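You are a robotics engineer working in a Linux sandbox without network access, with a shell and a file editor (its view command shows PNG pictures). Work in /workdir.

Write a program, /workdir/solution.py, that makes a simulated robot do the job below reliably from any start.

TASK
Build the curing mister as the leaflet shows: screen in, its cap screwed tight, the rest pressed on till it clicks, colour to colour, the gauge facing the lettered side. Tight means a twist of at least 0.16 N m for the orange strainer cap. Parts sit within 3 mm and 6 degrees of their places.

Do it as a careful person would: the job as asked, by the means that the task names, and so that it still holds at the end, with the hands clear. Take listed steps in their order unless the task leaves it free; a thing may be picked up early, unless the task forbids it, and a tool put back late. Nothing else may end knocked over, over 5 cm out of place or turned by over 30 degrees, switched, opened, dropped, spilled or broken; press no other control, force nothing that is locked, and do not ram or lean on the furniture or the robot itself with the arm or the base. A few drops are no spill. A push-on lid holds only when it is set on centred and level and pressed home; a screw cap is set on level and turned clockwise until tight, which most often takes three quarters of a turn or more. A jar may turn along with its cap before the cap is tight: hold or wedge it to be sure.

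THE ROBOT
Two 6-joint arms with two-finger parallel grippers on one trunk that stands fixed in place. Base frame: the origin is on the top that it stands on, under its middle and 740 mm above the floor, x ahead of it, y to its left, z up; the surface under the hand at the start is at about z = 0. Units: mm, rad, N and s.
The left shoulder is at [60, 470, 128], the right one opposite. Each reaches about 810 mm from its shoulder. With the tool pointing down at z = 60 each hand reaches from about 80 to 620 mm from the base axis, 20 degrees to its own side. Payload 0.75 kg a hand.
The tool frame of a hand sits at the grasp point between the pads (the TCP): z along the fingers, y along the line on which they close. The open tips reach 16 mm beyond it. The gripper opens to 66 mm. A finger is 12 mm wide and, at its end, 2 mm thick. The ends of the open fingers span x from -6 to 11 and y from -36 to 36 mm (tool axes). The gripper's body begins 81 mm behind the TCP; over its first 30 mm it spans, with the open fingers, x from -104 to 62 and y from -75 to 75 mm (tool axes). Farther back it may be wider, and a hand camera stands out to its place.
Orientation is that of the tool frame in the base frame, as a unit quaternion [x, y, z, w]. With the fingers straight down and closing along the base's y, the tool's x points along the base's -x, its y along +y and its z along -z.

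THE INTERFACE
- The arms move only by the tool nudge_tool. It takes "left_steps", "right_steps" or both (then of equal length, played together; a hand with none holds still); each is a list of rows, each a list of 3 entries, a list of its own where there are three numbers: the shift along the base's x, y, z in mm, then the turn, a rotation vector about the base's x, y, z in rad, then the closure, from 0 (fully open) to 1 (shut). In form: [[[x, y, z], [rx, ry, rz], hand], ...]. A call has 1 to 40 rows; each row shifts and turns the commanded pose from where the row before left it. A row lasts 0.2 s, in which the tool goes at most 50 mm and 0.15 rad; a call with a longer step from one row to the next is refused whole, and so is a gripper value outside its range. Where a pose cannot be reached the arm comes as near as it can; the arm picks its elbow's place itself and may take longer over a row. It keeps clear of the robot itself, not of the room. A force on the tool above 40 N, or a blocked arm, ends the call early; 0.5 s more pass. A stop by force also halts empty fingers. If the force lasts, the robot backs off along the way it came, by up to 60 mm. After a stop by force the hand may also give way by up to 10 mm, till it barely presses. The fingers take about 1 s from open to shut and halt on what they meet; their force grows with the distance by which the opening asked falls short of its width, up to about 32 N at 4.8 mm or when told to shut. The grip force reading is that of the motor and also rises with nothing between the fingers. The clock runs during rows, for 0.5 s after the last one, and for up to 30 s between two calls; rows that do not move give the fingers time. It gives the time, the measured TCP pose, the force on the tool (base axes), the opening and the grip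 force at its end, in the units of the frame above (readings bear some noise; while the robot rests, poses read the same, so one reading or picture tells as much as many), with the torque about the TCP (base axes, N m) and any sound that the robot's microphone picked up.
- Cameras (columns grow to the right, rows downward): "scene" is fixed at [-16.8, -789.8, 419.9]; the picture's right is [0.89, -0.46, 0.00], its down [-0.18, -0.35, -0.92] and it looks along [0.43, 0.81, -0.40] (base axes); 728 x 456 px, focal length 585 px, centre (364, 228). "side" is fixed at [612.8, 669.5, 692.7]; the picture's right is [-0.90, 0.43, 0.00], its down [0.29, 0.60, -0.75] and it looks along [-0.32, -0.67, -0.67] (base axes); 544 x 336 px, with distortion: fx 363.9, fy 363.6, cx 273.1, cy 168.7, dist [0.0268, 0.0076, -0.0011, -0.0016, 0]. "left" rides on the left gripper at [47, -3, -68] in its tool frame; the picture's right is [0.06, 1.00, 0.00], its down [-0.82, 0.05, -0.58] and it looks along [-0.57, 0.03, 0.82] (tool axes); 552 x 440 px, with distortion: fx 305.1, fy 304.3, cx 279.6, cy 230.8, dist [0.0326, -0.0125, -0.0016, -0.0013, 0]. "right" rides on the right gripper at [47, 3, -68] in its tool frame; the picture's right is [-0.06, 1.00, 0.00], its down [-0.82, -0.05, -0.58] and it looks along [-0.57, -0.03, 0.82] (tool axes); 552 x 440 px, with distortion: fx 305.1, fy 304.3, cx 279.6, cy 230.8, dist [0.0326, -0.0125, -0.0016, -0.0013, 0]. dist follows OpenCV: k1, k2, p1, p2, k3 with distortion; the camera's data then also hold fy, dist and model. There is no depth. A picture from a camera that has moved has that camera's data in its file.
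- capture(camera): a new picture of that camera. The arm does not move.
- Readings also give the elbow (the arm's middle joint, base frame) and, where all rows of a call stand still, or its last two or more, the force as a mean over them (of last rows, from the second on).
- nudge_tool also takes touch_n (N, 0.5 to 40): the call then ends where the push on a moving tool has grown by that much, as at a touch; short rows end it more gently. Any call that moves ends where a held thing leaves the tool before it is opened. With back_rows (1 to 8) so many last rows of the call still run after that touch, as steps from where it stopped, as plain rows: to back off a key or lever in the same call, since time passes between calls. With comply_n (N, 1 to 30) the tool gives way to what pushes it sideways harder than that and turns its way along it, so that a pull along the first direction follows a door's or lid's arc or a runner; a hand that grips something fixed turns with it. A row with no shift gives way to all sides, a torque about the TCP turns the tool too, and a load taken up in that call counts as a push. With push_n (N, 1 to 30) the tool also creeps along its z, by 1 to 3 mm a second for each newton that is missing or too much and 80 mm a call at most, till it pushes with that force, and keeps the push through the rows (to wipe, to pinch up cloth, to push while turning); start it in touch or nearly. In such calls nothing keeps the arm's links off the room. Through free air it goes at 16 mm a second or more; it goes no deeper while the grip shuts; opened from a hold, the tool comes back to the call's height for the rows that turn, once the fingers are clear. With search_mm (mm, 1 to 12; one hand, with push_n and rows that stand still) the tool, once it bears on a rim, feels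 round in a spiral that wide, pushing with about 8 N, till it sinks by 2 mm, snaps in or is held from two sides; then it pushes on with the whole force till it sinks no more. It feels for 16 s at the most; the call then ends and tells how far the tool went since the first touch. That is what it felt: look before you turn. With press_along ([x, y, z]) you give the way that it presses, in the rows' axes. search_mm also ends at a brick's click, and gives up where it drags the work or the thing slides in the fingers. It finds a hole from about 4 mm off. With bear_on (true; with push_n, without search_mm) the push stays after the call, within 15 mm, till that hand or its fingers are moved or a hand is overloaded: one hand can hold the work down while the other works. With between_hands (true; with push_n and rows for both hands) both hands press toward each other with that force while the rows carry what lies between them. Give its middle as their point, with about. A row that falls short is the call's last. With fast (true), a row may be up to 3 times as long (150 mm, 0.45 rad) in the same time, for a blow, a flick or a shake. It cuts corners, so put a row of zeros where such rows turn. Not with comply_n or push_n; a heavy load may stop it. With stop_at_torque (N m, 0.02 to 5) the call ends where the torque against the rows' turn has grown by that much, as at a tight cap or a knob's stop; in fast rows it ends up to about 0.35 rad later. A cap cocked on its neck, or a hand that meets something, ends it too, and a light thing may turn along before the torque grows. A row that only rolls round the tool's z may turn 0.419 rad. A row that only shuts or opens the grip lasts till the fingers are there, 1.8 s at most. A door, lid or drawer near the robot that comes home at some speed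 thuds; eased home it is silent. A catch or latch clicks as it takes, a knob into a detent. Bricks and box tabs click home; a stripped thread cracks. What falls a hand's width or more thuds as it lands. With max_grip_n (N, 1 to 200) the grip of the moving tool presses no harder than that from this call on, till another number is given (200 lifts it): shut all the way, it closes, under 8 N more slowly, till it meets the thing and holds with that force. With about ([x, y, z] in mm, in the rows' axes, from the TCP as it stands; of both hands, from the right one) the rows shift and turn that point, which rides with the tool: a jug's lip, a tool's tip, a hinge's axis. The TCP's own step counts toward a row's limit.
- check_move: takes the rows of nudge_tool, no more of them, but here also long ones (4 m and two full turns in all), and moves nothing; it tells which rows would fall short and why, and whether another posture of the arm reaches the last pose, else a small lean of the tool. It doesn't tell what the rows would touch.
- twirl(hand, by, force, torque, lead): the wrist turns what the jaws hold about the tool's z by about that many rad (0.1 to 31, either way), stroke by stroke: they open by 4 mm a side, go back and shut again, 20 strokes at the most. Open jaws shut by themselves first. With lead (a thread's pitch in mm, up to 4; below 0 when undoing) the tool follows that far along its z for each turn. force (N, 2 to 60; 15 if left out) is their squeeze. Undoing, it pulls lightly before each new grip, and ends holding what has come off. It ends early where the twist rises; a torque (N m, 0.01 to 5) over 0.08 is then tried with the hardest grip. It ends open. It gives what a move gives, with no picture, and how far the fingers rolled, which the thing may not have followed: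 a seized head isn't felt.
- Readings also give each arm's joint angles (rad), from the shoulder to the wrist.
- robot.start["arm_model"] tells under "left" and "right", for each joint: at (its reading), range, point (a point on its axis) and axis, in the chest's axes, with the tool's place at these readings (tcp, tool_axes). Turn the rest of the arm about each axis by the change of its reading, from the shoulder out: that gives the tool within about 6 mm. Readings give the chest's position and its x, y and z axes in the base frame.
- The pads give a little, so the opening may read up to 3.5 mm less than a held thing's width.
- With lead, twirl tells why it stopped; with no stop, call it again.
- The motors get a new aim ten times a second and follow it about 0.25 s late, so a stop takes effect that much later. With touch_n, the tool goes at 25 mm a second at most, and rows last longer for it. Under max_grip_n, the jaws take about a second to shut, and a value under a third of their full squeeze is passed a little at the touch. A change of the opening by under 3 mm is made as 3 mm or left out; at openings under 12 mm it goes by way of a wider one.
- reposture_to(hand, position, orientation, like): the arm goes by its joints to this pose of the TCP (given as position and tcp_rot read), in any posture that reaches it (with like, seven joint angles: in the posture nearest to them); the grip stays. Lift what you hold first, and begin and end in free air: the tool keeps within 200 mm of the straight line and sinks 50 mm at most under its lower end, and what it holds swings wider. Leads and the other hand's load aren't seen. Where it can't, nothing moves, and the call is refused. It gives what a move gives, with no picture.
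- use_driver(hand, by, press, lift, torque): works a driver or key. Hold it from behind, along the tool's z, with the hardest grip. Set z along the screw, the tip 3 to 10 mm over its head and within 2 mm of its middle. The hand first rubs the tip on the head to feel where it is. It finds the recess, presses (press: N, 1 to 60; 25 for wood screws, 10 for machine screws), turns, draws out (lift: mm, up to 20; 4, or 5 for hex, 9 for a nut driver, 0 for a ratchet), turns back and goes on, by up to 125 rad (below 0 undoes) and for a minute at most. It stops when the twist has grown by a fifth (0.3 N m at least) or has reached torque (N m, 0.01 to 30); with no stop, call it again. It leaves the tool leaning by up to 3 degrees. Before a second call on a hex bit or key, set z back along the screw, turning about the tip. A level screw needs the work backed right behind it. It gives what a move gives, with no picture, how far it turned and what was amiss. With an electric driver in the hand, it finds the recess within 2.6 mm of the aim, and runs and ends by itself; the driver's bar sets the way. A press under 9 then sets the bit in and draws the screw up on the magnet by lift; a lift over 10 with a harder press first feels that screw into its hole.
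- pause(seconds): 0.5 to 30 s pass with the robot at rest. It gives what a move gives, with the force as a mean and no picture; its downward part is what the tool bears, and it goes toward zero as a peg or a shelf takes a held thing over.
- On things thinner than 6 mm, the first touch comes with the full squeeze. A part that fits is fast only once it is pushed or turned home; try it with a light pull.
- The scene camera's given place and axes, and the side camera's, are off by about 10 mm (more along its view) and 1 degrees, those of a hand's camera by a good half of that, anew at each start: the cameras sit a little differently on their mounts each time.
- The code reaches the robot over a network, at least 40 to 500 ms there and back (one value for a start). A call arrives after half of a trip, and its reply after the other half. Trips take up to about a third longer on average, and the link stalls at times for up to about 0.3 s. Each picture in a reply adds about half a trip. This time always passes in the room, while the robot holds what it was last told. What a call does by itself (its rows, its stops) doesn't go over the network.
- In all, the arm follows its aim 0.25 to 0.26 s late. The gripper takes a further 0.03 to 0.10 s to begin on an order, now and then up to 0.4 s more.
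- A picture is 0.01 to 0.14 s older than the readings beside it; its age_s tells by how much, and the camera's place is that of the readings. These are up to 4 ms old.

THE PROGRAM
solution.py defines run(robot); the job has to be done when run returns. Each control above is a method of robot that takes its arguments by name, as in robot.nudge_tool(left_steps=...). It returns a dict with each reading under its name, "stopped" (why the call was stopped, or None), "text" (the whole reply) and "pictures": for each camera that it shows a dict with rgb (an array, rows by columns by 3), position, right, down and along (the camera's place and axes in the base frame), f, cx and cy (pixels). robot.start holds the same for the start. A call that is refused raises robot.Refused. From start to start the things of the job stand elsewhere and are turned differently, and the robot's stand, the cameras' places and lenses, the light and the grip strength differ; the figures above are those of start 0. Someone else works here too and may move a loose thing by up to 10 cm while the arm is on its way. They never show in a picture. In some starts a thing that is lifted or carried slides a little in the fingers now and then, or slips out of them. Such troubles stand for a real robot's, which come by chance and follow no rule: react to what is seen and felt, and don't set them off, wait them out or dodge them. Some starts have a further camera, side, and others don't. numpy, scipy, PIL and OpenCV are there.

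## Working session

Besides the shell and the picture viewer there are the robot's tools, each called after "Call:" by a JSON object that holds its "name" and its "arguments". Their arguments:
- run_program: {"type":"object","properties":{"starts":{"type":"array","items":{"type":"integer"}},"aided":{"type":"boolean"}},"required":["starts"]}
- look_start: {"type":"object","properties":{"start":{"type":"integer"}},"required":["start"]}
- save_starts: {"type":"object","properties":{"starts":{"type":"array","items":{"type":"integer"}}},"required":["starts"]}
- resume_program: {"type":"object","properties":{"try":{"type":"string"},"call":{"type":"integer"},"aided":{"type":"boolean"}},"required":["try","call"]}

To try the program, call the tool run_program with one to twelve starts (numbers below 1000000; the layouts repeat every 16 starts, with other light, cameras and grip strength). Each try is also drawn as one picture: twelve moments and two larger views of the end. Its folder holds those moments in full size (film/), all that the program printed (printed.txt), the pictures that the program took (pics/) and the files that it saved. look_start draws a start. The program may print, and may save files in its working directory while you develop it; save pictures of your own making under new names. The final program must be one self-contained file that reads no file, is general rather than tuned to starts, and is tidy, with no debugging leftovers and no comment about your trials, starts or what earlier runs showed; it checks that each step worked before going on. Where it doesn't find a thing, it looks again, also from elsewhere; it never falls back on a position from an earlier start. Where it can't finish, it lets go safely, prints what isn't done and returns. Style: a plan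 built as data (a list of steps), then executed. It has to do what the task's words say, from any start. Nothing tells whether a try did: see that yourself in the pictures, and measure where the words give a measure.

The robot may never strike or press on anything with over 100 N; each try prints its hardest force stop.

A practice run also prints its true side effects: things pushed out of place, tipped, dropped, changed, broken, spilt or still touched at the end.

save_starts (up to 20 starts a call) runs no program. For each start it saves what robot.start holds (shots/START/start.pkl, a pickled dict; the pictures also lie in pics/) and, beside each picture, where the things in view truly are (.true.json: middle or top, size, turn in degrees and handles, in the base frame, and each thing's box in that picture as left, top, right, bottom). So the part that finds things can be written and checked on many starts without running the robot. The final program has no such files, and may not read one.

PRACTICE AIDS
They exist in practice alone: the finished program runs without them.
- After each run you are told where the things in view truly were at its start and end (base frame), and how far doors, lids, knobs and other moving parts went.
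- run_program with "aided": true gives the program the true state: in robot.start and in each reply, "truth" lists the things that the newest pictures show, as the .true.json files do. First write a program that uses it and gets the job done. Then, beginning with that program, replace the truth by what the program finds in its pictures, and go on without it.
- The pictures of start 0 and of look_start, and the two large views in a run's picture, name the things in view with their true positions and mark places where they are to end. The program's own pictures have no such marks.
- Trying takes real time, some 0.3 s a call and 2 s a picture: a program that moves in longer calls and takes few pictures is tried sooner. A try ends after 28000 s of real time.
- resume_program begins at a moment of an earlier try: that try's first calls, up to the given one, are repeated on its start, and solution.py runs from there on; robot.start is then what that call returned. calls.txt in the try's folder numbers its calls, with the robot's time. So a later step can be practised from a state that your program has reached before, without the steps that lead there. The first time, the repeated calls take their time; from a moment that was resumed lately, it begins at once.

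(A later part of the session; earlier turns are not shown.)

```bash
cd /workdir; cat src/50_arm.py src/60_planning.py
```

```text
# ---------------------------------------------------------------- one arm

OPEN_WIDTH = 66.0
JOINT_STIFFNESS = np.array([125.0, 220, 400, 30, 37, 20])
FRICTION_PUSH = 13.0  # Up to this, a push that is read may be only the joints' friction.


class Lag:
    """A Kalman filter per joint for how far it trails its aim: an offset, and friction against its way."""

    def __init__(self, side):
        self.side, self.ways = side, np.zeros(6)
        self.state = np.tile([0.0, 1.0], (6, 1))
        self.covariance = np.tile(np.diag([0.3 * DEG, 0.15]) ** 2, (6, 1, 1))

    def usual(self, joints):
        """The usual sag and friction of the joints; the shoulder's grow with the reach."""
        reach = norm(links(self.side, joints)[1][:2, 3] - shoulder(self.side)[:2])
        return (np.array([0, 0.6 - 0.004 * reach, 0, 0, -0.2, 0]) * DEG,
                np.array([0.15, 0.25 + 0.0019 * reach, 0.3, 0.1, 0.15, 0.1]) * DEG)

    def expected(self, joints, ways):
        sag, friction = self.usual(joints)
        return sag + self.state[:, 0] + self.state[:, 1] * friction * ways

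    def learn(self, aim, joints, travel, slid):
        """Takes in where the joints that slid came to rest, unless they are so far off that they must have met something."""
        self.covariance[:, 0, 0] += (0.05 * DEG) ** 2 + (0.006 * norm(travel)) ** 2
        self.covariance[:, 1, 1] += (0.1 * norm(travel)) ** 2 * (self.covariance[:, 1, 1] < 0.02)
        surprise = aim - joints - self.expected(joints, self.ways)
        if abs(surprise).max() < 2.5 * DEG:
            terms = np.c_[np.ones(6), self.usual(joints)[1] * self.ways] * (slid | (surprise * self.ways > 0))[:, None]
            spread = np.einsum("jab,jb->ja", self.covariance, terms)
            gain = spread / ((spread * terms).sum(1, keepdims=True) + (0.15 * DEG) ** 2)
            self.state = np.clip(self.state + gain * surprise.clip(-DEG, DEG)[:, None], [-1.6 * DEG, 0.3], [1.6 * DEG, 2.5])
            self.covariance -= gain[:, :, None] * spread[:, None]


class Arm:
    """Moves one arm by its joints, making up for their friction, and takes its camera's pictures."""

    def __init__(self, robot, hand, calibration):
        self.robot, self.hand, self.side, self.calibration = robot, hand, SIDES[hand], calibration
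        self.reply, self.heard, self.lag = robot.start, "", Lag(self.side)
        self.aim, self.closure = self.joints, 1 - self.width / OPEN_WIDTH
        self.mount = self.given_mount = inv(self.reading) @ View(robot.start["pictures"][hand]).reported
        self.held = self.grasp = self.radius = None
        self.failed_postures = []

    @property
    def reading(self):
        return frame(Rotation.from_quat(self.reply[self.hand + "_tcp_rot"]).as_matrix(), self.reply[self.hand + "_position"])

    @property
    def joints(self):
        return inverse(self.side, self.reading)

    @property
    def tool(self):
        return self.calibration.true_tool(self.hand, self.reading)

    @property
    def width(self):
        return self.reply[self.hand + "_width"]

    @property
    def push(self):
        return self.reply[self.hand + "_contact_force"][2]

    @property
    def clicked(self):
        return "snap" in self.heard or "click" in self.heard

    def joints_for(self, tool):
        return self.calibration.joints_for(self.hand, tool)

    def tool_at(self, joints):
        return self.calibration.tool_at(self.hand, joints)

    def take_note(self, reply):
        """Keeps the reply to a motion; False if the motion was cut short, which leaves the aim where the arm is."""
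        self.reply, self.heard = reply, self.heard + str(reply.get("heard") or "")
        if reply["stopped"] or "out of reach" in reply["text"]:
            self.aim, self.lag.ways = self.joints + self.lag.expected(self.joints, 0), np.zeros(6)
            return False
        return True

    def take_aim(self):
        """Commands the aim outright, since the steps sent so far need not add up to it."""
        pose = forward(self.side, self.aim)
        with suppress(self.robot.Refused):
            self.take_note(self.robot.reposture_to(hand=self.hand, position=pose[:3, 3].tolist(), like=np.insert(self.aim, 2, 0).tolist(),
                                                   orientation=Rotation.from_matrix(pose[:3, :3]).as_quat().tolist()))

    def send(self, aims, **options):
        """Plays joint aims as rows, split where they are too long; False if the motion was cut short."""
        rows, pose = [], forward(self.side, self.aim)
        for aim in aims:
            rates = np.c_[jacobian(self.side, self.aim) @ (aim - self.aim), jacobian(self.side, aim) @ (aim - self.aim)]
            count = int(max(norm(rates[:3].T).max() / 42, norm(rates[3:].T).max() / 0.125, abs(aim - self.aim).max() / 0.14)) + 1
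            for target in forward(self.side, np.linspace(self.aim, aim, count + 1)[1:]):
                step, pose = between(pose, target), target
                pieces = int(max(norm(step[:3]) / 49, norm(step[3:]) / 0.148)) + 1
                rows += [[(step[:3] / pieces).tolist(), (step[3:] / pieces).tolist(), float(np.clip(self.closure, 0, 1))]] * pieces
            self.aim = aim
        return all(self.take_note(self.robot.nudge_tool(**{self.hand + "_steps": rows[first:first + 40]}, **options))
                   for first in range(0, len(rows), 40))

    def follow(self, path, free=True, **options):
        """Goes through the joint readings given, leading each joint by its lag; free: nothing will be touched."""
        start, ways, aims = self.joints, self.lag.ways, []
        turned_at, idle = start, (abs(np.array(path) - start) < 0.03 * DEG).all(0)
        for here, there in zip([start, *path], path):
            before, ways = ways, np.where(abs(there - here) > 0.03 * DEG, np.sign(there - here), ways)
            turned_at = np.where(ways != before, here, turned_at)
            if (ways != before)[:3].any() and abs(there - here).max() > 0.01:
                aims.append(here + self.lag.expected(here, ways))
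            aims.append(there + self.lag.expected(there, ways))
        if not self.send(np.where(idle, self.aim, aims + aims[-1:]), **options):
            return False
        self.lag.ways = ways
        if free and self.push < FRICTION_PUSH:
            self.lag.learn(self.aim, self.joints, self.joints - start, (self.joints - turned_at) * ways > 0.15 * DEG)
        return True

    def relax(self):
        """Takes the aim back to where the arm is, so that it no longer presses."""
        self.lag.ways = np.zeros(6)
        for _ in range(2):
            self.send([self.joints + self.lag.expected(self.joints, 0)] * 2)

    def straight(self, target, step=8.0, **options):
        start = self.tool
        way = between(start, target)
        count = int(max(norm(way[:3]) / step, norm(way[3:]) / 0.08)) + 1
        return self.follow([self.joints_for(moved(start, way * share)) for share in np.arange(1, count + 1) / count], **options)

    def jacobian_at(self, point):
        """Motion of a point that rides with the tool, and the tool's turn, per turn of each joint."""
        rates = jacobian(self.side, self.joints)
        rates[:3] += np.cross(rates[3:].T, point - self.tool[:3, 3]).T
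        return rates

    def fine_step(self, target, point):
        """Joint steps for a small, exact move of a point of the tool; the wrist stands in for big joints that would stick."""
        wanted = self.joints_for(target) - self.joints
        used = (wanted * self.lag.ways > 0.12 * DEG) | (abs(wanted) > np.array([0.3, 0.35, 0.4, -1, -1, -1]) * DEG)
        rates = self.jacobian_at(point) / np.array([0.15, 0.15, 1.0, DEG, DEG, DEG])[:, None]
        step = np.zeros(6)
        step[used] = np.linalg.lstsq(rates[:, used], rates @ wanted, rcond=None)[0]
        return step

    def settle(self, target, point, sideways, upward, tries=6, free=True):
        """Steers until the point, given where it is to be, is there within the tolerances (mm)."""
        in_tool = apply(inv(target), point)
        for _ in range(tries):
            miss = point - apply(self.tool, in_tool)
            if norm(miss[:2]) < sideways and abs(miss[2]) < upward and norm(between(self.tool, target)[3:]) < 1.5 * DEG:
                return True
            went = self.follow([self.joints + self.fine_step(target, point - miss)], free or miss[2] > 0)
            if not went or self.push > 1.5 * FRICTION_PUSH:
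                break
        return False

    def wiggle_to(self, target, point, radius, force):
        """Goes to a pose close by and bears down there, while the wrist leads a point of the tool round in circles."""
        angles = np.linspace(0, 8 * np.pi, 25)[1:, None]
        shares = angles / angles[-1]
        circles = np.c_[np.cos(angles), np.sin(angles)] * radius * np.minimum(shares / 0.6, (1 - shares) / 0.1).clip(0, 1)
        path = (self.joints + self.fine_step(target, point) * (3 * shares).clip(0, 1)
                + self.wind_up(point, force) * (3 * shares - 0.7).clip(0, 1))
        path[:, 3:5] += circles @ np.linalg.pinv(self.jacobian_at(point)[:2, 3:5], 0.2).T
        return self.follow(list(path), free=False)

    def wind_up(self, point, force):
        """How far beyond their places the joints must aim for a point of the tool to press down with a force."""
        return -force * self.jacobian_at(point)[2] / 1000 / JOINT_STIFFNESS

    def twist(self, point):
        """The torque on the tool about the upright axis through a point, in N m and anticlockwise."""
        lever = (self.tool[:3, 3] - point) / 1000
        return (self.reply[self.hand + "_torque"] + np.cross(lever, self.reply[self.hand + "_contact_force"]))[2]

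    def set_width(self, width, **options):
        self.closure = 1 - width / OPEN_WIDTH
        self.send([self.aim], **options)

    def look(self):
        reply = self.robot.capture(camera=self.hand)
        view, self.heard = View(reply["pictures"][self.hand]), self.heard + str(reply.get("heard") or "")
        view.hand, view.reading = self.hand, view.reported @ inv(self.given_mount)
        view.blockers = finger_scene(inv(self.mount), self.width)
        self.place_view(view)
        return view

    def place_view(self, view):
        view.tool = self.calibration.true_tool(self.hand, view.reading)
        view.camera = view.tool @ self.mount
# ---------------------------------------------------------------- planning

LEANS = np.array([0, 12, 24, 34, 44, 54, 64, 78, 95, 112, 126, 140]) * DEG
LEANS_FROM_SOCKET = np.array([158, 178]) * DEG
FINGER_PLAYS = np.array([7.0, 5.5, 4.0])
BACK_OFF, LIFT = 38.0, 32.0
RELAY_COST, AWKWARD, NEVER = 3.0, 16.0, 1e6


class Setback(Exception):
    """Something did not go as planned."""


@dataclass
class Leg:
    """One pick and place. grip: the tool's pose in the part's frame, once that is turned by spin; spot: None for its seat."""
    arm: Arm
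    spin: np.ndarray
    grip: np.ndarray
    radius: float
    spot: np.ndarray
    cost: float


class Grips:
    """The tool's poses in the part's frame for its holds, at all leans that clear it; leaning forward puts the camera below."""

    def __init__(self, part, makeshift=False):
        leans = np.r_[LEANS, LEANS_FROM_SOCKET] if part.stands_on_head or part.bore else LEANS
        rows, tools, leans = [], [], np.unique(np.r_[leans, -leans])
        for hold in part.holds:
            if makeshift or not hold.makeshift:
                poses = shift(z=hold.height) @ turn(Z, hold.spin * DEG) @ turn(X, hold.slant * DEG) @ turn(Y, np.pi - leans) @ shift(*-PAD)
                fingers, body = (clearance(cylinders(part.shape, np.eye(4)), apply(poses, spheres[:, :3]), spheres[:, 3])
                                 for spheres in gripper_spheres(2 * hold.radius))
                fits = (fingers > -1) & (body > 2)
                rows += [(hold.radius, lean, hold.makeshift) for lean in leans[fits]]
                tools += list(poses[fits])
        self.tools, (self.radii, self.leans, self.makeshift) = np.array(tools), np.array(rows).T

    def __len__(self):
        return len(self.tools)


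def spun(part, poses, count=24):
    """Each pose, or stack of poses, turned about the part's axis in all ways that make no difference."""
    if not part.round:
        return poses[..., None, :, :]
    level = np.arctan2(poses[..., 2, 1], poses[..., 2, 0]) * (abs(poses[..., 2, 2]) < 0.8)
    return poses[..., None, :, :] @ turn(Z, level[..., None] + np.arange(count) * 2 * np.pi / count)


def posture_cost(joints, margin=0.0):
    """Grows as the elbow nears its stretch and the wrist its ends."""
    near_end = np.maximum(0.15 - np.minimum(joints - JOINT_LOW, JOINT_HIGH - joints), 0) / 0.15
    cost = (np.maximum(0.95 - joints[..., 2], 0) / 0.2) ** 2 + (near_end[..., 3:] ** 2).sum(-1) + 0.1 * joints[..., 3] ** 2
    return np.where(within_limits(joints, margin), cost, NEVER)


def lean_cost(part, leans):
    """At the seat a leaning hand presses badly, and its camera may see the part end on or miss the block."""
    end_on = np.exp(-((leans + 28 * DEG) / (25 * DEG)) ** 2)
    return (leans / (42 * DEG)) ** 2 * (1 + part.seat[2] / 100) + 2 * end_on + 2.5 * (leans > 50 * DEG)


class Planner:
    """Chooses paths, viewpoints and grips that keep clear of the room."""

    def __init__(self, room, arms):
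        self.room, self.arms = room, arms

    def clearance(self, arm, joints, width, but=None, enough=20.0, loaded=False):
        """Distance of hand and forearm from all things; the fingertips may come close to the floor."""
        spheres = np.vstack(gripper_spheres(width) + ((shape_spheres(arm.held.shape, arm.grasp),) if loaded else ()))
        elbow, wrist, _ = links(arm.side, joints)
        forearm = np.linspace(elbow[:, :3, 3], wrist[:, :3, 3], 6, axis=1)[:, 2:]
        centres = np.concatenate([apply(arm.tool_at(joints), spheres[:, :3]), forearm], 1)
        radii = np.r_[spheres[:, 3], [42] * 4]
        return np.min([clearance(self.room.floors(), centres, radii, enough) + 3.5,
                       clearance(self.room.things(but), centres, radii, enough), 0.6 * foot_room(arm.side, joints)], axis=0)

    def waypoints(self, arm, ends, width):
        """Joint readings that a way between the ends may pass through: the ends, retreats from them, and detours."""
        found = []
        for end in ends:
            found += [arm.joints_for(shift(z=up) @ arm.tool_at(end) @ shift(z=-back))
                      for up, back in ((25, 0), (50, 0), (0, 60), (50, 50), (110, 0), (30, 130), (110, 70), (180, 40))]
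            found += [end + [0, -up, fold, 0, 0, 0] for up, fold in ((0.15, 0.1), (0.35, 0.25), (0.6, 0.5))]
        detours = ends[0] + (ends[1] - ends[0]) * RANDOM.uniform(-0.2, 1.2, (400, 6)).clip(0, 1)
        detours += RANDOM.normal([0, -0.2, 0, 0, 0, 0], 0.4, detours.shape) * RANDOM.random((400, 1))
        detours = detours[within_limits(detours)]
        detours = detours[self.clearance(arm, detours, width, enough=30.0, loaded=arm.held is not None) > 28]
        return np.vstack([ends, np.array(found)[within_limits(np.array(found), -0.03)], detours[:120]])

    def path(self, arm, goal, width):
        """Joint readings that lead to the goal's, closer together where there is little room."""
        def line(start, end):
            count = int(max(norm(between(arm.tool_at(start), arm.tool_at(end))[:3]) / 14, abs(end - start).max() / 0.05)) + 2
            joints = np.linspace(start, end, count)
            return joints, self.clearance(arm, joints, width, enough=60.0, loaded=arm.held is not None)

        def toll(joints, room):
            away = norm(arm.tool_at(joints)[:, None, :3, 3] - arm.tool_at(ends)[:, :3, 3])
            wanted, needed = (np.minimum((spares - play + slope * away).min(1), most)
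                              for play, slope, most in ((2, 0.2, 28), (4, 0.08, 12)))
            return np.inf if (room < needed).any() else 0.4 * max((wanted - room).max(), 0)

        ends = np.array([arm.joints, goal])
        spares, nodes, lines = np.minimum(line(*ends)[1][[0, -1]], 15), self.waypoints(arm, ends, width), {}
        lengths = norm((nodes[:, None] - nodes) * [2, 2, 1.5, 0.5, 0.7, 0.3]) + 0.1
        unchecked, route = np.ones(lengths.shape), []
        while not route or not all(edge in lines for edge in route):
            before, node, route = dijkstra(lengths + 0.01 * len(lines) * unchecked, indices=0, return_predecessors=True)[1], 1, []
            if before[1] < 0 or len(lines) > 600:
                raise Setback("no clear way")
            while node:
                route, node = [(before[node], node)] + route, before[node]
            for edge in route:
                if edge not in lines:
                    lines[edge], unchecked[edge] = line(*nodes[list(edge)]), 0
                    lengths[edge] += (extra := toll(*lines[edge]))
                    if extra:
                        route = []
                        break
        path = []
        for joints, room in (lines[edge] for edge in route):
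            steps = norm(np.diff(arm.tool_at(joints)[:, :3, 3], axis=0)) / np.clip(0.7 * room[1:], 8, 40)
            rows = np.r_[0, np.cumsum(np.maximum(steps, abs(np.diff(joints, axis=0)).max(1) / 0.12))]
            shares = np.interp(np.linspace(0, rows[-1], int(rows[-1] + 1.99))[1:], rows, np.linspace(0, 1, len(rows)))
            path += [joints[0] + (joints[-1] - joints[0]) * share for share in shares]
        return path or [goal]

    def hidden(self, lines, but=None):
        """For lines of sight, each given as points, whether they graze something."""
        return clearance(self.room.things(but), lines, np.zeros(lines.shape[1]), 12.0) < 12

    def viewpoint(self, arm, target, distance, elevation, earlier=(), but=None):
        """Joint readings from which the camera sees the target, from another side than in the earlier views."""
        count = 4000
        rise, away = np.minimum(elevation + RANDOM.normal(0, 12, count), 88), distance * RANDOM.uniform(0.95, 1.9, count) ** 1.3
        bearing, roll = RANDOM.uniform(-np.pi, np.pi, (2, count))
        cameras = (shift(*target) @ turn(Z, bearing) @ turn(Y, (90 + rise) * DEG) @ turn(Z, roll)
                   @ turn(X, -8 * DEG))
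        ways = rotate(cameras, np.array([[0, -np.sin(8 * DEG), np.cos(8 * DEG)]]))[:, 0]
        cameras[:, :3, 3] -= ways * away[:, None]
        joints = arm.joints_for(cameras @ inv(arm.mount))
        costs = (posture_cost(joints) + 0.7 * norm((joints - arm.joints) * [1, 1, 1, 0.7, 0.7, 0.6])
                 + ((rise - elevation) / 14) ** 2 + 5 * (away / distance - 1))
        for view in earlier:
            costs += 3 * np.exp(-(norm(ways - unit(target - view.camera[:3, 3])) / 0.6) ** 2)
        best = np.argsort(costs)[:250]
        room = self.clearance(arm, joints[best], OPEN_WIDTH, enough=30.0, loaded=arm.held is not None)
        sight = target - ways[best, None] * np.linspace(30, distance, 16)[:, None]
        hidden = self.hidden(sight, but)
        costs = costs[best] + 3 * hidden + (30 - room) / 5 + NEVER * (room < 18)
        if costs.min() >= NEVER:
            raise Setback("no place to look from")
        return joints[best[costs.argmin()]]

    def opening(self, arm, part, tool, radius):
        """The widest opening around the part that does not bring the fingers too near to other things."""
        widths, joints = np.minimum(2 * (radius + FINGER_PLAYS), OPEN_WIDTH), arm.joints_for(np.array([tool, tool @ shift(z=-BACK_OFF / 2)]))
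        return max(widths, key=lambda width: self.clearance(arm, joints, width, part, 4.0).min() + 0.1 * width)

    def grip_costs(self, arm, part, tools, radius, rise, lenient=False):
        """Cost of holding the part with each tool pose, coming in along the fingers and rising with it.

        lenient: for a grip that is already planned, the margins may be used up.
        """
        flat, costs = tools.reshape(-1, 4, 4), np.full(tools[..., 0, 0].size, NEVER)
        needed, margin = (-0.7, -0.06) if lenient else (2.0, 0.0)
        rows = np.nonzero((flat[:, 2, 2] < -0.35 - 2 * margin) & (abs(flat[:, 2, 1]) < 0.25))[0]
        costs[rows], least, opened = 0, np.full(len(costs), 15.0), 2 * (radius + FINGER_PLAYS[-1])
        for up, back, width in ((0, 0, opened), (0, BACK_OFF, opened), (rise, 0, 2 * radius)):
            joints = arm.joints_for(shift(z=up) @ flat[rows] @ shift(z=-back))
            failures = sum(6 * np.exp(-(norm(joints - failed) / 0.3) ** 2) for failed in arm.failed_postures)
            costs[rows] = np.maximum(costs[rows], posture_cost(joints, margin) + failures)
            joints, rows = joints[costs[rows] < NEVER], rows[costs[rows] < NEVER]
            if len(rows):
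                least[rows] = np.minimum(least[rows], self.clearance(arm, joints, width, part, 15.0))
                rows = rows[least[rows] > needed]
        costs += np.where(least > needed, (6 / np.maximum(least, 2)) ** 2, NEVER) + (flat[:, 2, 1] / 0.15) ** 2
        costs += 10 * np.maximum(2 - least, 0)
        return costs.reshape(tools.shape[:-2])

    def cost_table(self, part, grips, poses, rise):
        """Costs by pose, arm and grip, and spin, for a stack of spun poses."""
        costs = np.zeros((len(poses), len(self.arms), len(grips), poses.shape[1]))
        for index, arm in enumerate(self.arms):
            for radius in np.unique(grips.radii):
                same = grips.radii == radius
                costs[:, index, same] = self.grip_costs(arm, part, poses[:, None] @ grips.tools[same, None], radius, rise)
        return costs.reshape(len(poses), -1, poses.shape[1])

    def free_spots(self, part, count=36):
        """Places on the table to set the part down, spread out around the block."""
        room, reach = self.room, part.length / 2
        points = np.c_[RANDOM.uniform([100, -350], [520, 400], (1500, 2)), np.zeros(1500)]
        points[:, 2] = room.ground(points)
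        spare = distances(np.array(room.things()), points + [0, 0, 10]).min(1) - reach
        points = points[room.in_work_area(points) & (spare > 25) & (abs(room.beyond_board(points)) > reach + 12)]
        spots = []
        for point in sorted(points, key=lambda point: abs(point[1]) + RANDOM.uniform(0, 100)):
            if len(spots) < count and all(norm(point - spot) > 35 + 0.12 * abs(point[1]) for spot in spots):
                spots.append(point)
        return np.array(spots).reshape(-1, 3)

    def placements(self, part):
        """Stacks of spun poses in which the part can be set down, standing and lying, with what each costs."""
        spots = self.free_spots(part)
        places = shift(*spots.T)[:, None] @ turn(Z, np.arange(8) * 45 * DEG + RANDOM.uniform(0, 1, (len(spots), 1)))
        lying = (places @ turn(Y, part.lying) @ shift(z=-part.length / 2)).reshape(-1, 4, 4)
        if part.round:
            standing, lying = spun(part, places[:, 0], 12), spun(part, lying, 2)
        else:
            standing, lying = places.reshape(-1, 1, 4, 4), (lying[::3, None] @ turn(Z, np.array([90, -90]) * DEG)).reshape(-1, 1, 4, 4)
        lying = shift(z=-self.room.gap(part, lying[:, 0]))[:, None] @ lying
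        stacks = [(standing, (part.length / part.holds[0].radius / 6) ** 2), (lying, 0.7)]
        return stacks + [(turned_over(part, standing), 1.0)] * bool(part.stands_on_head or part.bore)

    def first_leg(self, part, grips, aside):
        """The first leg of the cheapest way to the seat, by up to two stops on the table; aside: by at least one."""
        poses = spun(part, np.array([part.pose] + [turned_over(part, part.pose)] * part.reversible))
        picks = self.cost_table(part, grips, poses, LIFT)
        first = picks.min((0, 2)) + np.tile(grips.makeshift, len(self.arms))
        last = self.cost_table(part, grips, spun(part, self.room.seat(part)[None]), part.entry + LIFT).min((0, 2))
        last += np.tile(lean_cost(part, grips.leans) + NEVER * grips.makeshift, len(self.arms))
        onward, stops = np.minimum(last, 10) if aside else last.copy(), [None] * len(last)
        if first.min() < NEVER and (aside or (first + last).min() > min(first.min() + last.min() + RELAY_COST, NEVER)):
            stacks = self.placements(part)
            tables = [self.cost_table(part, grips, stack, LIFT) for stack, _ in stacks]
            holds, spins = np.vstack([table.min(2) for table in tables]), np.vstack([table.argmin(2) for table in tables])
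            places = [(spun_poses, cost) for stack, cost in stacks for spun_poses in stack]
            for must_stop in (False, aside):
                by_place = holds + ((holds + onward).min(1) + [cost for _, cost in places] + RELAY_COST)[:, None]
                for grip in np.nonzero((by_place.min(0) < onward) | must_stop)[0]:
                    place = by_place[:, grip].argmin()
                    onward[grip], stops[grip] = by_place[place, grip], places[place][0][spins[place, grip]]
        best = (first + onward).argmin()
        pose = poses[np.unravel_index(picks[:, best].argmin(), picks[:, best].shape)]
        return Leg(self.arms[best // len(grips)], inv(part.pose) @ pose, grips.tools[best % len(grips)],
                   grips.radii[best % len(grips)], stops[best], first[best] + onward[best])

    def route(self, part, aside=False):
        """The next leg for the part, by a makeshift hold if need be; None if it cannot be taken."""
        leg = self.first_leg(part, Grips(part), aside)
        if leg.cost > AWKWARD:
            leg = min(leg, self.first_leg(part, Grips(part, makeshift=True), aside), key=lambda leg: leg.cost)
        return leg if leg.cost < NEVER else None

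    def in_the_way(self, part):
        """Loose parts without which there would be a route for the part, the decisive one first."""
        places, poses = np.array([part.middle(), self.room.seat(part)[:3, 3]]), {}
        try:
            for other in sorted(self.room.loose(part), key=lambda other: norm(other.middle() - places).min() - other.length / 2)[:4]:
                poses[other], other.pose = other.pose, shift(z=-1000)
                if self.route(part):
                    return list(poses)[::-1]
            return []
        finally:
            for other, pose in poses.items():
                other.pose = pose

    def best_spin(self, arm, radius, pose, rise):
        """The pose turned about the held part's axis in the way that suits the arm, and its camera's view, best."""
        poses = spun(arm.held, pose, 48)
        tools, over = poses @ inv(arm.grasp), np.array([0, 0, rise - LIFT + 7])
        sight = pose[:3, 3] + over + ((tools @ arm.mount)[:, None, :3, 3] - pose[:3, 3]) * np.linspace(0.35, 1, 8)[:, None]
        costs = self.grip_costs(arm, arm.held, tools, radius, rise, lenient=True) + 3 * self.hidden(sight)
        if costs.min() >= NEVER:
            raise Setback("the grip does not suit the place")
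        return poses[costs.argmin()]

    def stroke(self, part):
        """The arm and the tool poses, in the seat's frame, for the best clockwise stroke about the seat's axis."""
        grips, spins = Grips(part), turn(Z, -np.arange(72) * 5 * DEG)
        costs = self.cost_table(part, grips, (self.room.seat(part) @ spins)[None], 8.0)[0]
        best = 0, None, None
        for index, row in enumerate(np.tile(costs, 2)):
            ease = np.exp(-(grips.leans[index % len(grips)] / (30 * DEG)) ** 2)
            for first in range(72):
                run = np.cumprod(row[first:first + 37] < 3.5).sum()
                value = ease * (1 / (1 + row[first:first + run])).sum()
                if run > 4 and value > best[0]:
                    best = value, self.arms[index // len(grips)], np.roll(spins, -first, 0)[:run] @ grips.tools[index % len(grips)]
        if not best[0]:
            raise Setback("no room to turn it")
        return best[1:]
```

```bash
cd /workdir; cat dev/rec.py dev/t_path.py dev/t_show.py dev/off.py; ls dev runs | head -120
```

```text
from off import *
def records(run):
    out={}
    with open(f'/workdir/runs/{run}/rec.pkl','rb') as f:
        while 1:
            try: r=pickle.load(f)
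            except EOFError: break
            if 'n' in r: r['run']=run; out[r['n']]=r
    return out
def view_of(r):
    fs=sorted((f for f in glob.glob(f"/workdir/runs/{r['run']}/pics/*.*g") if '/000_' not in f),key=lambda f:int(f.split('/')[-1].split('_')[0]))[r['n']-1:]; assert r['hand'] in fs[0]
    v=View(dict(r['pic'],rgb=cv2.imread(fs[0])[...,::-1].copy())); v.camera,v.tool,v.reading,v.hand,v.n=r['camera'],r['tool'],r['reading'],r['hand'],r['n']
    v.blockers=finger_scene(inv(r['mount']),r['width']); v.mount=r['mount']; return v
def room_of(r):
    cal=Calibration(); cal.state=r['state'].copy(); cal.block_guess=r['guess']; room=Room(cal); room.board=r['board']
    for n in r['fitted']: room.set_fitted(room.parts[n],True)
    for n,p in r['poses'].items(): room.parts[n].pose=p
    if r['held']: room.parts[r['held']].held=True
    return room
def replace(views,room):
    for v in views: v.tool=room.calibration.true_tool(v.hand,v.reading); v.camera=v.tool@v.mount
def crop(v,point,half=60,scale=2,scene=()):
    im=overlay(v,list(scene),scale) if scene else cv2.resize(v.rgb[...,::-1].clip(0,255).astype(np.uint8),None,fx=scale,fy=scale,interpolation=cv2.INTER_CUBIC)
    u=(v.pixels(apply(inv(v.camera),np.array(point,float)))*scale).astype(int); h=int(half*scale)
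    im=cv2.copyMakeBorder(im,3*h,3*h,3*h,3*h,cv2.BORDER_CONSTANT); u=np.clip(u,-h,np.array(im.shape[1::-1])-5*h)+3*h
    return label(im[u[1]-h:u[1]+h,u[0]-h:u[0]+h],'#%d'%v.n)
def evid(v,mats):
    return (np.dstack([EVIDENCE[v.cells,MATERIALS.index(m)] for m in mats][::-1])*127+128).astype(np.uint8)
import sys,re; sys.path.insert(0,'/workdir/dev')
from rec import *
def allrec(run):
    with open(f'/workdir/runs/{run}/rec.pkl','rb') as f:
        while 1:
            try: yield pickle.load(f)
            except EOFError: break
class FakeArm(Arm):
    def __init__(s,hand,cal): s.failed_postures=[]; s.hand,s.side,s.calibration,s.held,s.grasp,s.radius,s.w=hand,SIDES[hand],cal,None,None,None,66.; s.q=Watcher.rest_joints(s)
    joints=property(lambda s:s.q); width=property(lambda s:s.w); reading=property(lambda s:forward(s.side,s.q))
def state_at(run,call):
    last=None; q={}; mount={}; after=None
    for r in allrec(run):
        if r['call']>call:
            if 'n' in r: after=r; break
            continue
        if 'n' in r: last=r; mount[r['hand']]=r['mount']
        else: q[r['move']]=r['q']
    room=room_of(last); arms=[FakeArm(h,room.calibration) for h in SIDES]
    if abs(room.board[1,3]-50)>20: room.board=shift(room.board[0,3],50,12)
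    for a in arms:
        a.q=q[a.hand]; a.mount=mount[a.hand]
        if last['hand']==a.hand:
            a.w=last['width']
            if last['held']: a.held,a.grasp,a.radius=room.parts[last['held']],last['grasp'],min((g.radius for g in room.parts[last['held']].holds),key=lambda r:abs(2*r-a.w))
    return room,arms,Planner(room,arms),last
def who(pl,a,q,width,loaded):
    room=pl.room; sp=np.vstack(gripper_spheres(width)+((shape_spheres(a.held.shape,a.grasp),) if loaded else ())); e,w,_=links(a.side,q)
    c=np.vstack([apply(a.tool_at(q),sp[:,:3]),np.linspace(e[:3,3],w[:3,3],6)[2:]]); r=np.r_[sp[:,3],[42]*4]; S=np.array(room.floors()+room.things())
    d=distances(S,c)-r[:,None]; i,j=np.unravel_index(d.argmin(),d.shape); M=np.eye(4); M[:3]=S[j,:12].reshape(3,4)
    return '%.0f sph %s at %s vs #%d %s %s'%(d.min(),sp[i].round() if i<len(sp) else 'arm',c[i].round(),j,inv(M)[:3,3].round(),S[j,12:].round())
if __name__=='__main__':
  for run in sorted(r.split('/')[-1] for a in sys.argv[1:] for r in glob.glob('/workdir/runs/'+a+'*')):
    L=open(f'/workdir/runs/{run}/log.txt').read().split('\n'); part=None
    for l in L:
        m=re.search(r'(?:press_on|drop_in|screw_on) (.*)',l)
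        if m and 'SETBACK' not in l: part=m.group(1)
        m=re.search(r'set_down \[(.*)\]',l)
        if m: spot=np.array(m.group(1).split(),float)
        m=re.search(r'SETBACK in (\w+) no clear way',l)
        if not m: continue
        room,arms,pl,last=state_at(run,int(l.split()[0])); p=room.parts[part]; a=arms[last['hand']=='right']; how=m.group(1)
        try:
            if how=='lower_onto':
                spin=inv(room.seat(p))@pl.best_spin(a,a.radius,room.seat(p),p.entry+LIFT); goal=a.joints_for(room.seat(p)@shift(z=p.entry+LIFT)@spin@inv(a.grasp))
            elif how=='pick':
                leg=pl.route(p); a=leg.arm; a.w=opening(leg.radius); goal=a.joints_for(p.pose@leg.grip@shift(z=-BACK_OFF))
            elif how=='set_down': goal=a.joints_for(shift(z=LIFT)@pl.best_spin(a,a.radius,shift(*spot),LIFT)@inv(a.grasp))
            else: goal=pl.viewpoint(a,p.middle(),140,55)
        except Setback as e: print(run,how,part,e); continue
        t=time.time()
        try: n=len(pl.path(a,goal,a.w))
        except Setback: n='FAIL'
        print(run,how,part,a.hand,n,'%.1fs'%(time.time()-t),a.q,goal); ld=a.held is not None
        print('   from',who(pl,a,a.q,a.w,ld)); print('   to  ',who(pl,a,goal,a.w,ld))
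from t_path import *
# usage: t_show.py run:n,n run:n ... ; overlays held part with the grasp recorded at the NEXT record (after the fit)
ims=[]
for a in sys.argv[1:]:
    run,ns=a.split(':'); run=glob.glob('/workdir/runs/'+run.replace('_','_start'))[0].split('/')[-1]; R=records(run)
    for n in map(int,ns.split(',')):
        r=R[n]; v=view_of(r); room=room_of(r); sc=[]
        if r['held']: sc=[(room.parts[r['held']].shape,r['tool']@r['grasp'])]
        im=overlay(v,sc,1) if sc else v.rgb[...,::-1].clip(0,255).astype(np.uint8)
        ims.append(label(cv2.resize(im,None,fx=.62,fy=.62,interpolation=cv2.INTER_AREA),'%s #%d'%(run[-2:],n)))
sheet(ims,4)
import sys,pickle,glob,time; sys.path[:0]=['/workdir/dev','/workdir/tools']
from lib import *
np.set_printoptions(linewidth=200,suppress=True,precision=2)
BLOCK=block_shape()
def tcp(r,h): return frame(Rotation.from_quat(r[h+'_tcp_rot']).as_matrix(),r[h+'_position'])
def overlay(v,scene,scale=1,col=(255,0,255)):
    im=cv2.resize(v.rgb[...,::-1].clip(0,255).astype(np.uint8),None,fx=scale,fy=scale,interpolation=cv2.INTER_CUBIC)
    sc=[(s,inv(v.camera)@p) for s,p in scene]
    for k in range(len(sc)):
        P=visible_edges(v,[sc[k]]+sc[:k]+sc[k+1:]+v.blockers)[0]
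        for u in v.pixels(apply(sc[k][1],P)): cv2.circle(im,tuple(np.round((u+.5)*scale-.5).astype(int)),int(scale>=3),col,-1)
    return im
def sheet(ims,cols,out='/workdir/view/m.png'):
    ims=list(ims); h=max(i.shape[0] for i in ims); w=max(i.shape[1] for i in ims)
    M=np.zeros((-(-len(ims)//cols)*h,cols*w,3),np.uint8)
    for k,i in enumerate(ims): M[k//cols*h:k//cols*h+i.shape[0],k%cols*w:k%cols*w+i.shape[1]]=i
    cv2.imwrite(out,M)
def label(im,s): im=np.ascontiguousarray(im); cv2.putText(im,s,(4,14),0,.45,(0,255,255),1,cv2.LINE_AA); return im
def load(run,verbose=True,tags=('survey','block')):
    L=[e for e in pickle.load(open(f'/workdir/runs/{run}/log.pkl','rb')) if e['tag'] in tags]
    V=[View(e['pic']) for e in L]; mount={}; cal=Calibration()
    for h in SIDES:
        k=[i for i,e in enumerate(L) if e['cam']==h]; nom=inv(tcp(L[k[0]]['r'],h))@V[k[0]].reported
        mount[h]=fit_mount([V[i] for i in k[:2]],[L[i]['r'][h+'_width'] for i in k[:2]],nom)
        for i in k: v=V[i]; v.hand=h; v.reading=v.reported@inv(nom); v.blockers=finger_scene(inv(mount[h]),L[i]['r'][h+'_width'])
    def upd():
        for v in V: v.tool=cal.true_tool(v.hand,v.reading); v.camera=v.tool@mount[v.hand]
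    upd(); first=True; seen=set()
    for e,v in zip(L,V):
        if e['tag']!='block': continue
        t=time.time()
        f=search_block(BLOCK,v,()) if v.hand not in seen else fit_edges(BLOCK,cal.block,[v],stiffness((15,15,15,4,4,4)),reaches=(12,8,5,3,2,2))
        if f.support<.6: f=search_block(BLOCK,v,())
        if first: cal.restart_block(f.pose); first=False
        ok=f.support>.6 and cal.observe(v.hand,v.reading,v.tool,f); upd()
        if ok: seen.add(v.hand)
        v.block=inv(v.camera)@cal.block
        if verbose: print('  ',v.hand,'sup %.2f n %d'%(f.support,f.count),ok,'chi %.1f'%getattr(cal,'surprise',-1),'%.2fs'%(time.time()-t))
    return L,V,cal
if __name__=='__main__':
    ims=[]
    for run in sorted(glob.glob('/workdir/runs/008*')):
        run=run.split('/')[-1]; L,V,cal=load(run,len(sys.argv)>1); t=[x for e in L for x in e['truth'] if x['name']=='mister block'][0]
        print(run,cal.block[:3,3]-t['centre'],(wrap(heading(cal.block[:,0])-t['yaw']*DEG)/DEG).round(2),'L',cal.state[:6]/DEG,cal.state[6:9],'R',cal.state[12:18]/DEG,cal.state[18:21])
        ims.append(label(cv2.resize(overlay(V[4],[(BLOCK,cal.block)]),None,fx=.8,fy=.8,interpolation=cv2.INTER_AREA),run))
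    sheet(ims,4)
dev:
base0.py
bore.pkl
cal1.py
cal2.py
cal3.py
cal4.py
cal5.py
calf.py
col0.py
col1.py
col2.py
colours.pkl
dbg.py
dims.py
dims2.py
exp1.py
exp2.py
exp3.py
exp4.py
exp5.py
exp6.py
exp7.py
exp8.py
exp9.py
fit6.pkl
fit6b.pkl
fv.py
geo0.py
gmm.py
grip.py
init6.pkl
lib.py
mounts.pkl
moves.py
off.py
rec.py
refine.py
seated.py
sid.py
sid2.py
sid3.py
sid4.py
sid5.py
spy.py
t_board.py
t_bore.py
t_bore2.py
t_bore3.py
t_capend.py
t_col.py
t_grip.py
t_ins.py
t_j.py
t_lagrange.py
t_loc.py
t_loc2.py
t_mount.py
t_nr.py
t_ortho.py
t_path.py
t_path2.py
t_plan.py
t_plan2.py
t_sane.py
t_sb.py
t_self.py
t_self2.py
t_self3.py
t_show.py
t_way.py
t_well.py
t_yaw.py
x_check.py
x_ledge.py

runs:
002_start5
003_start0
004_start0
005_start4
005_start9
006_start11
006_start13
006_start3
006_start6
006_start9
007_start23
007_start6
008_start0
008_start17
008_start18
008_start19
008_start20
008_start21
008_start22
008_start25
008_start27
008_start28
008_start30
008_start31
009_start10
009_start13
010_start10
010_start13
010_start4
011_start10
011_start13
011_start4
012_start13
013_start13
014_start13
015_start13
016_start10
016_start13
016_start3
017_start2
017_start4
017_start7
018_start32
```

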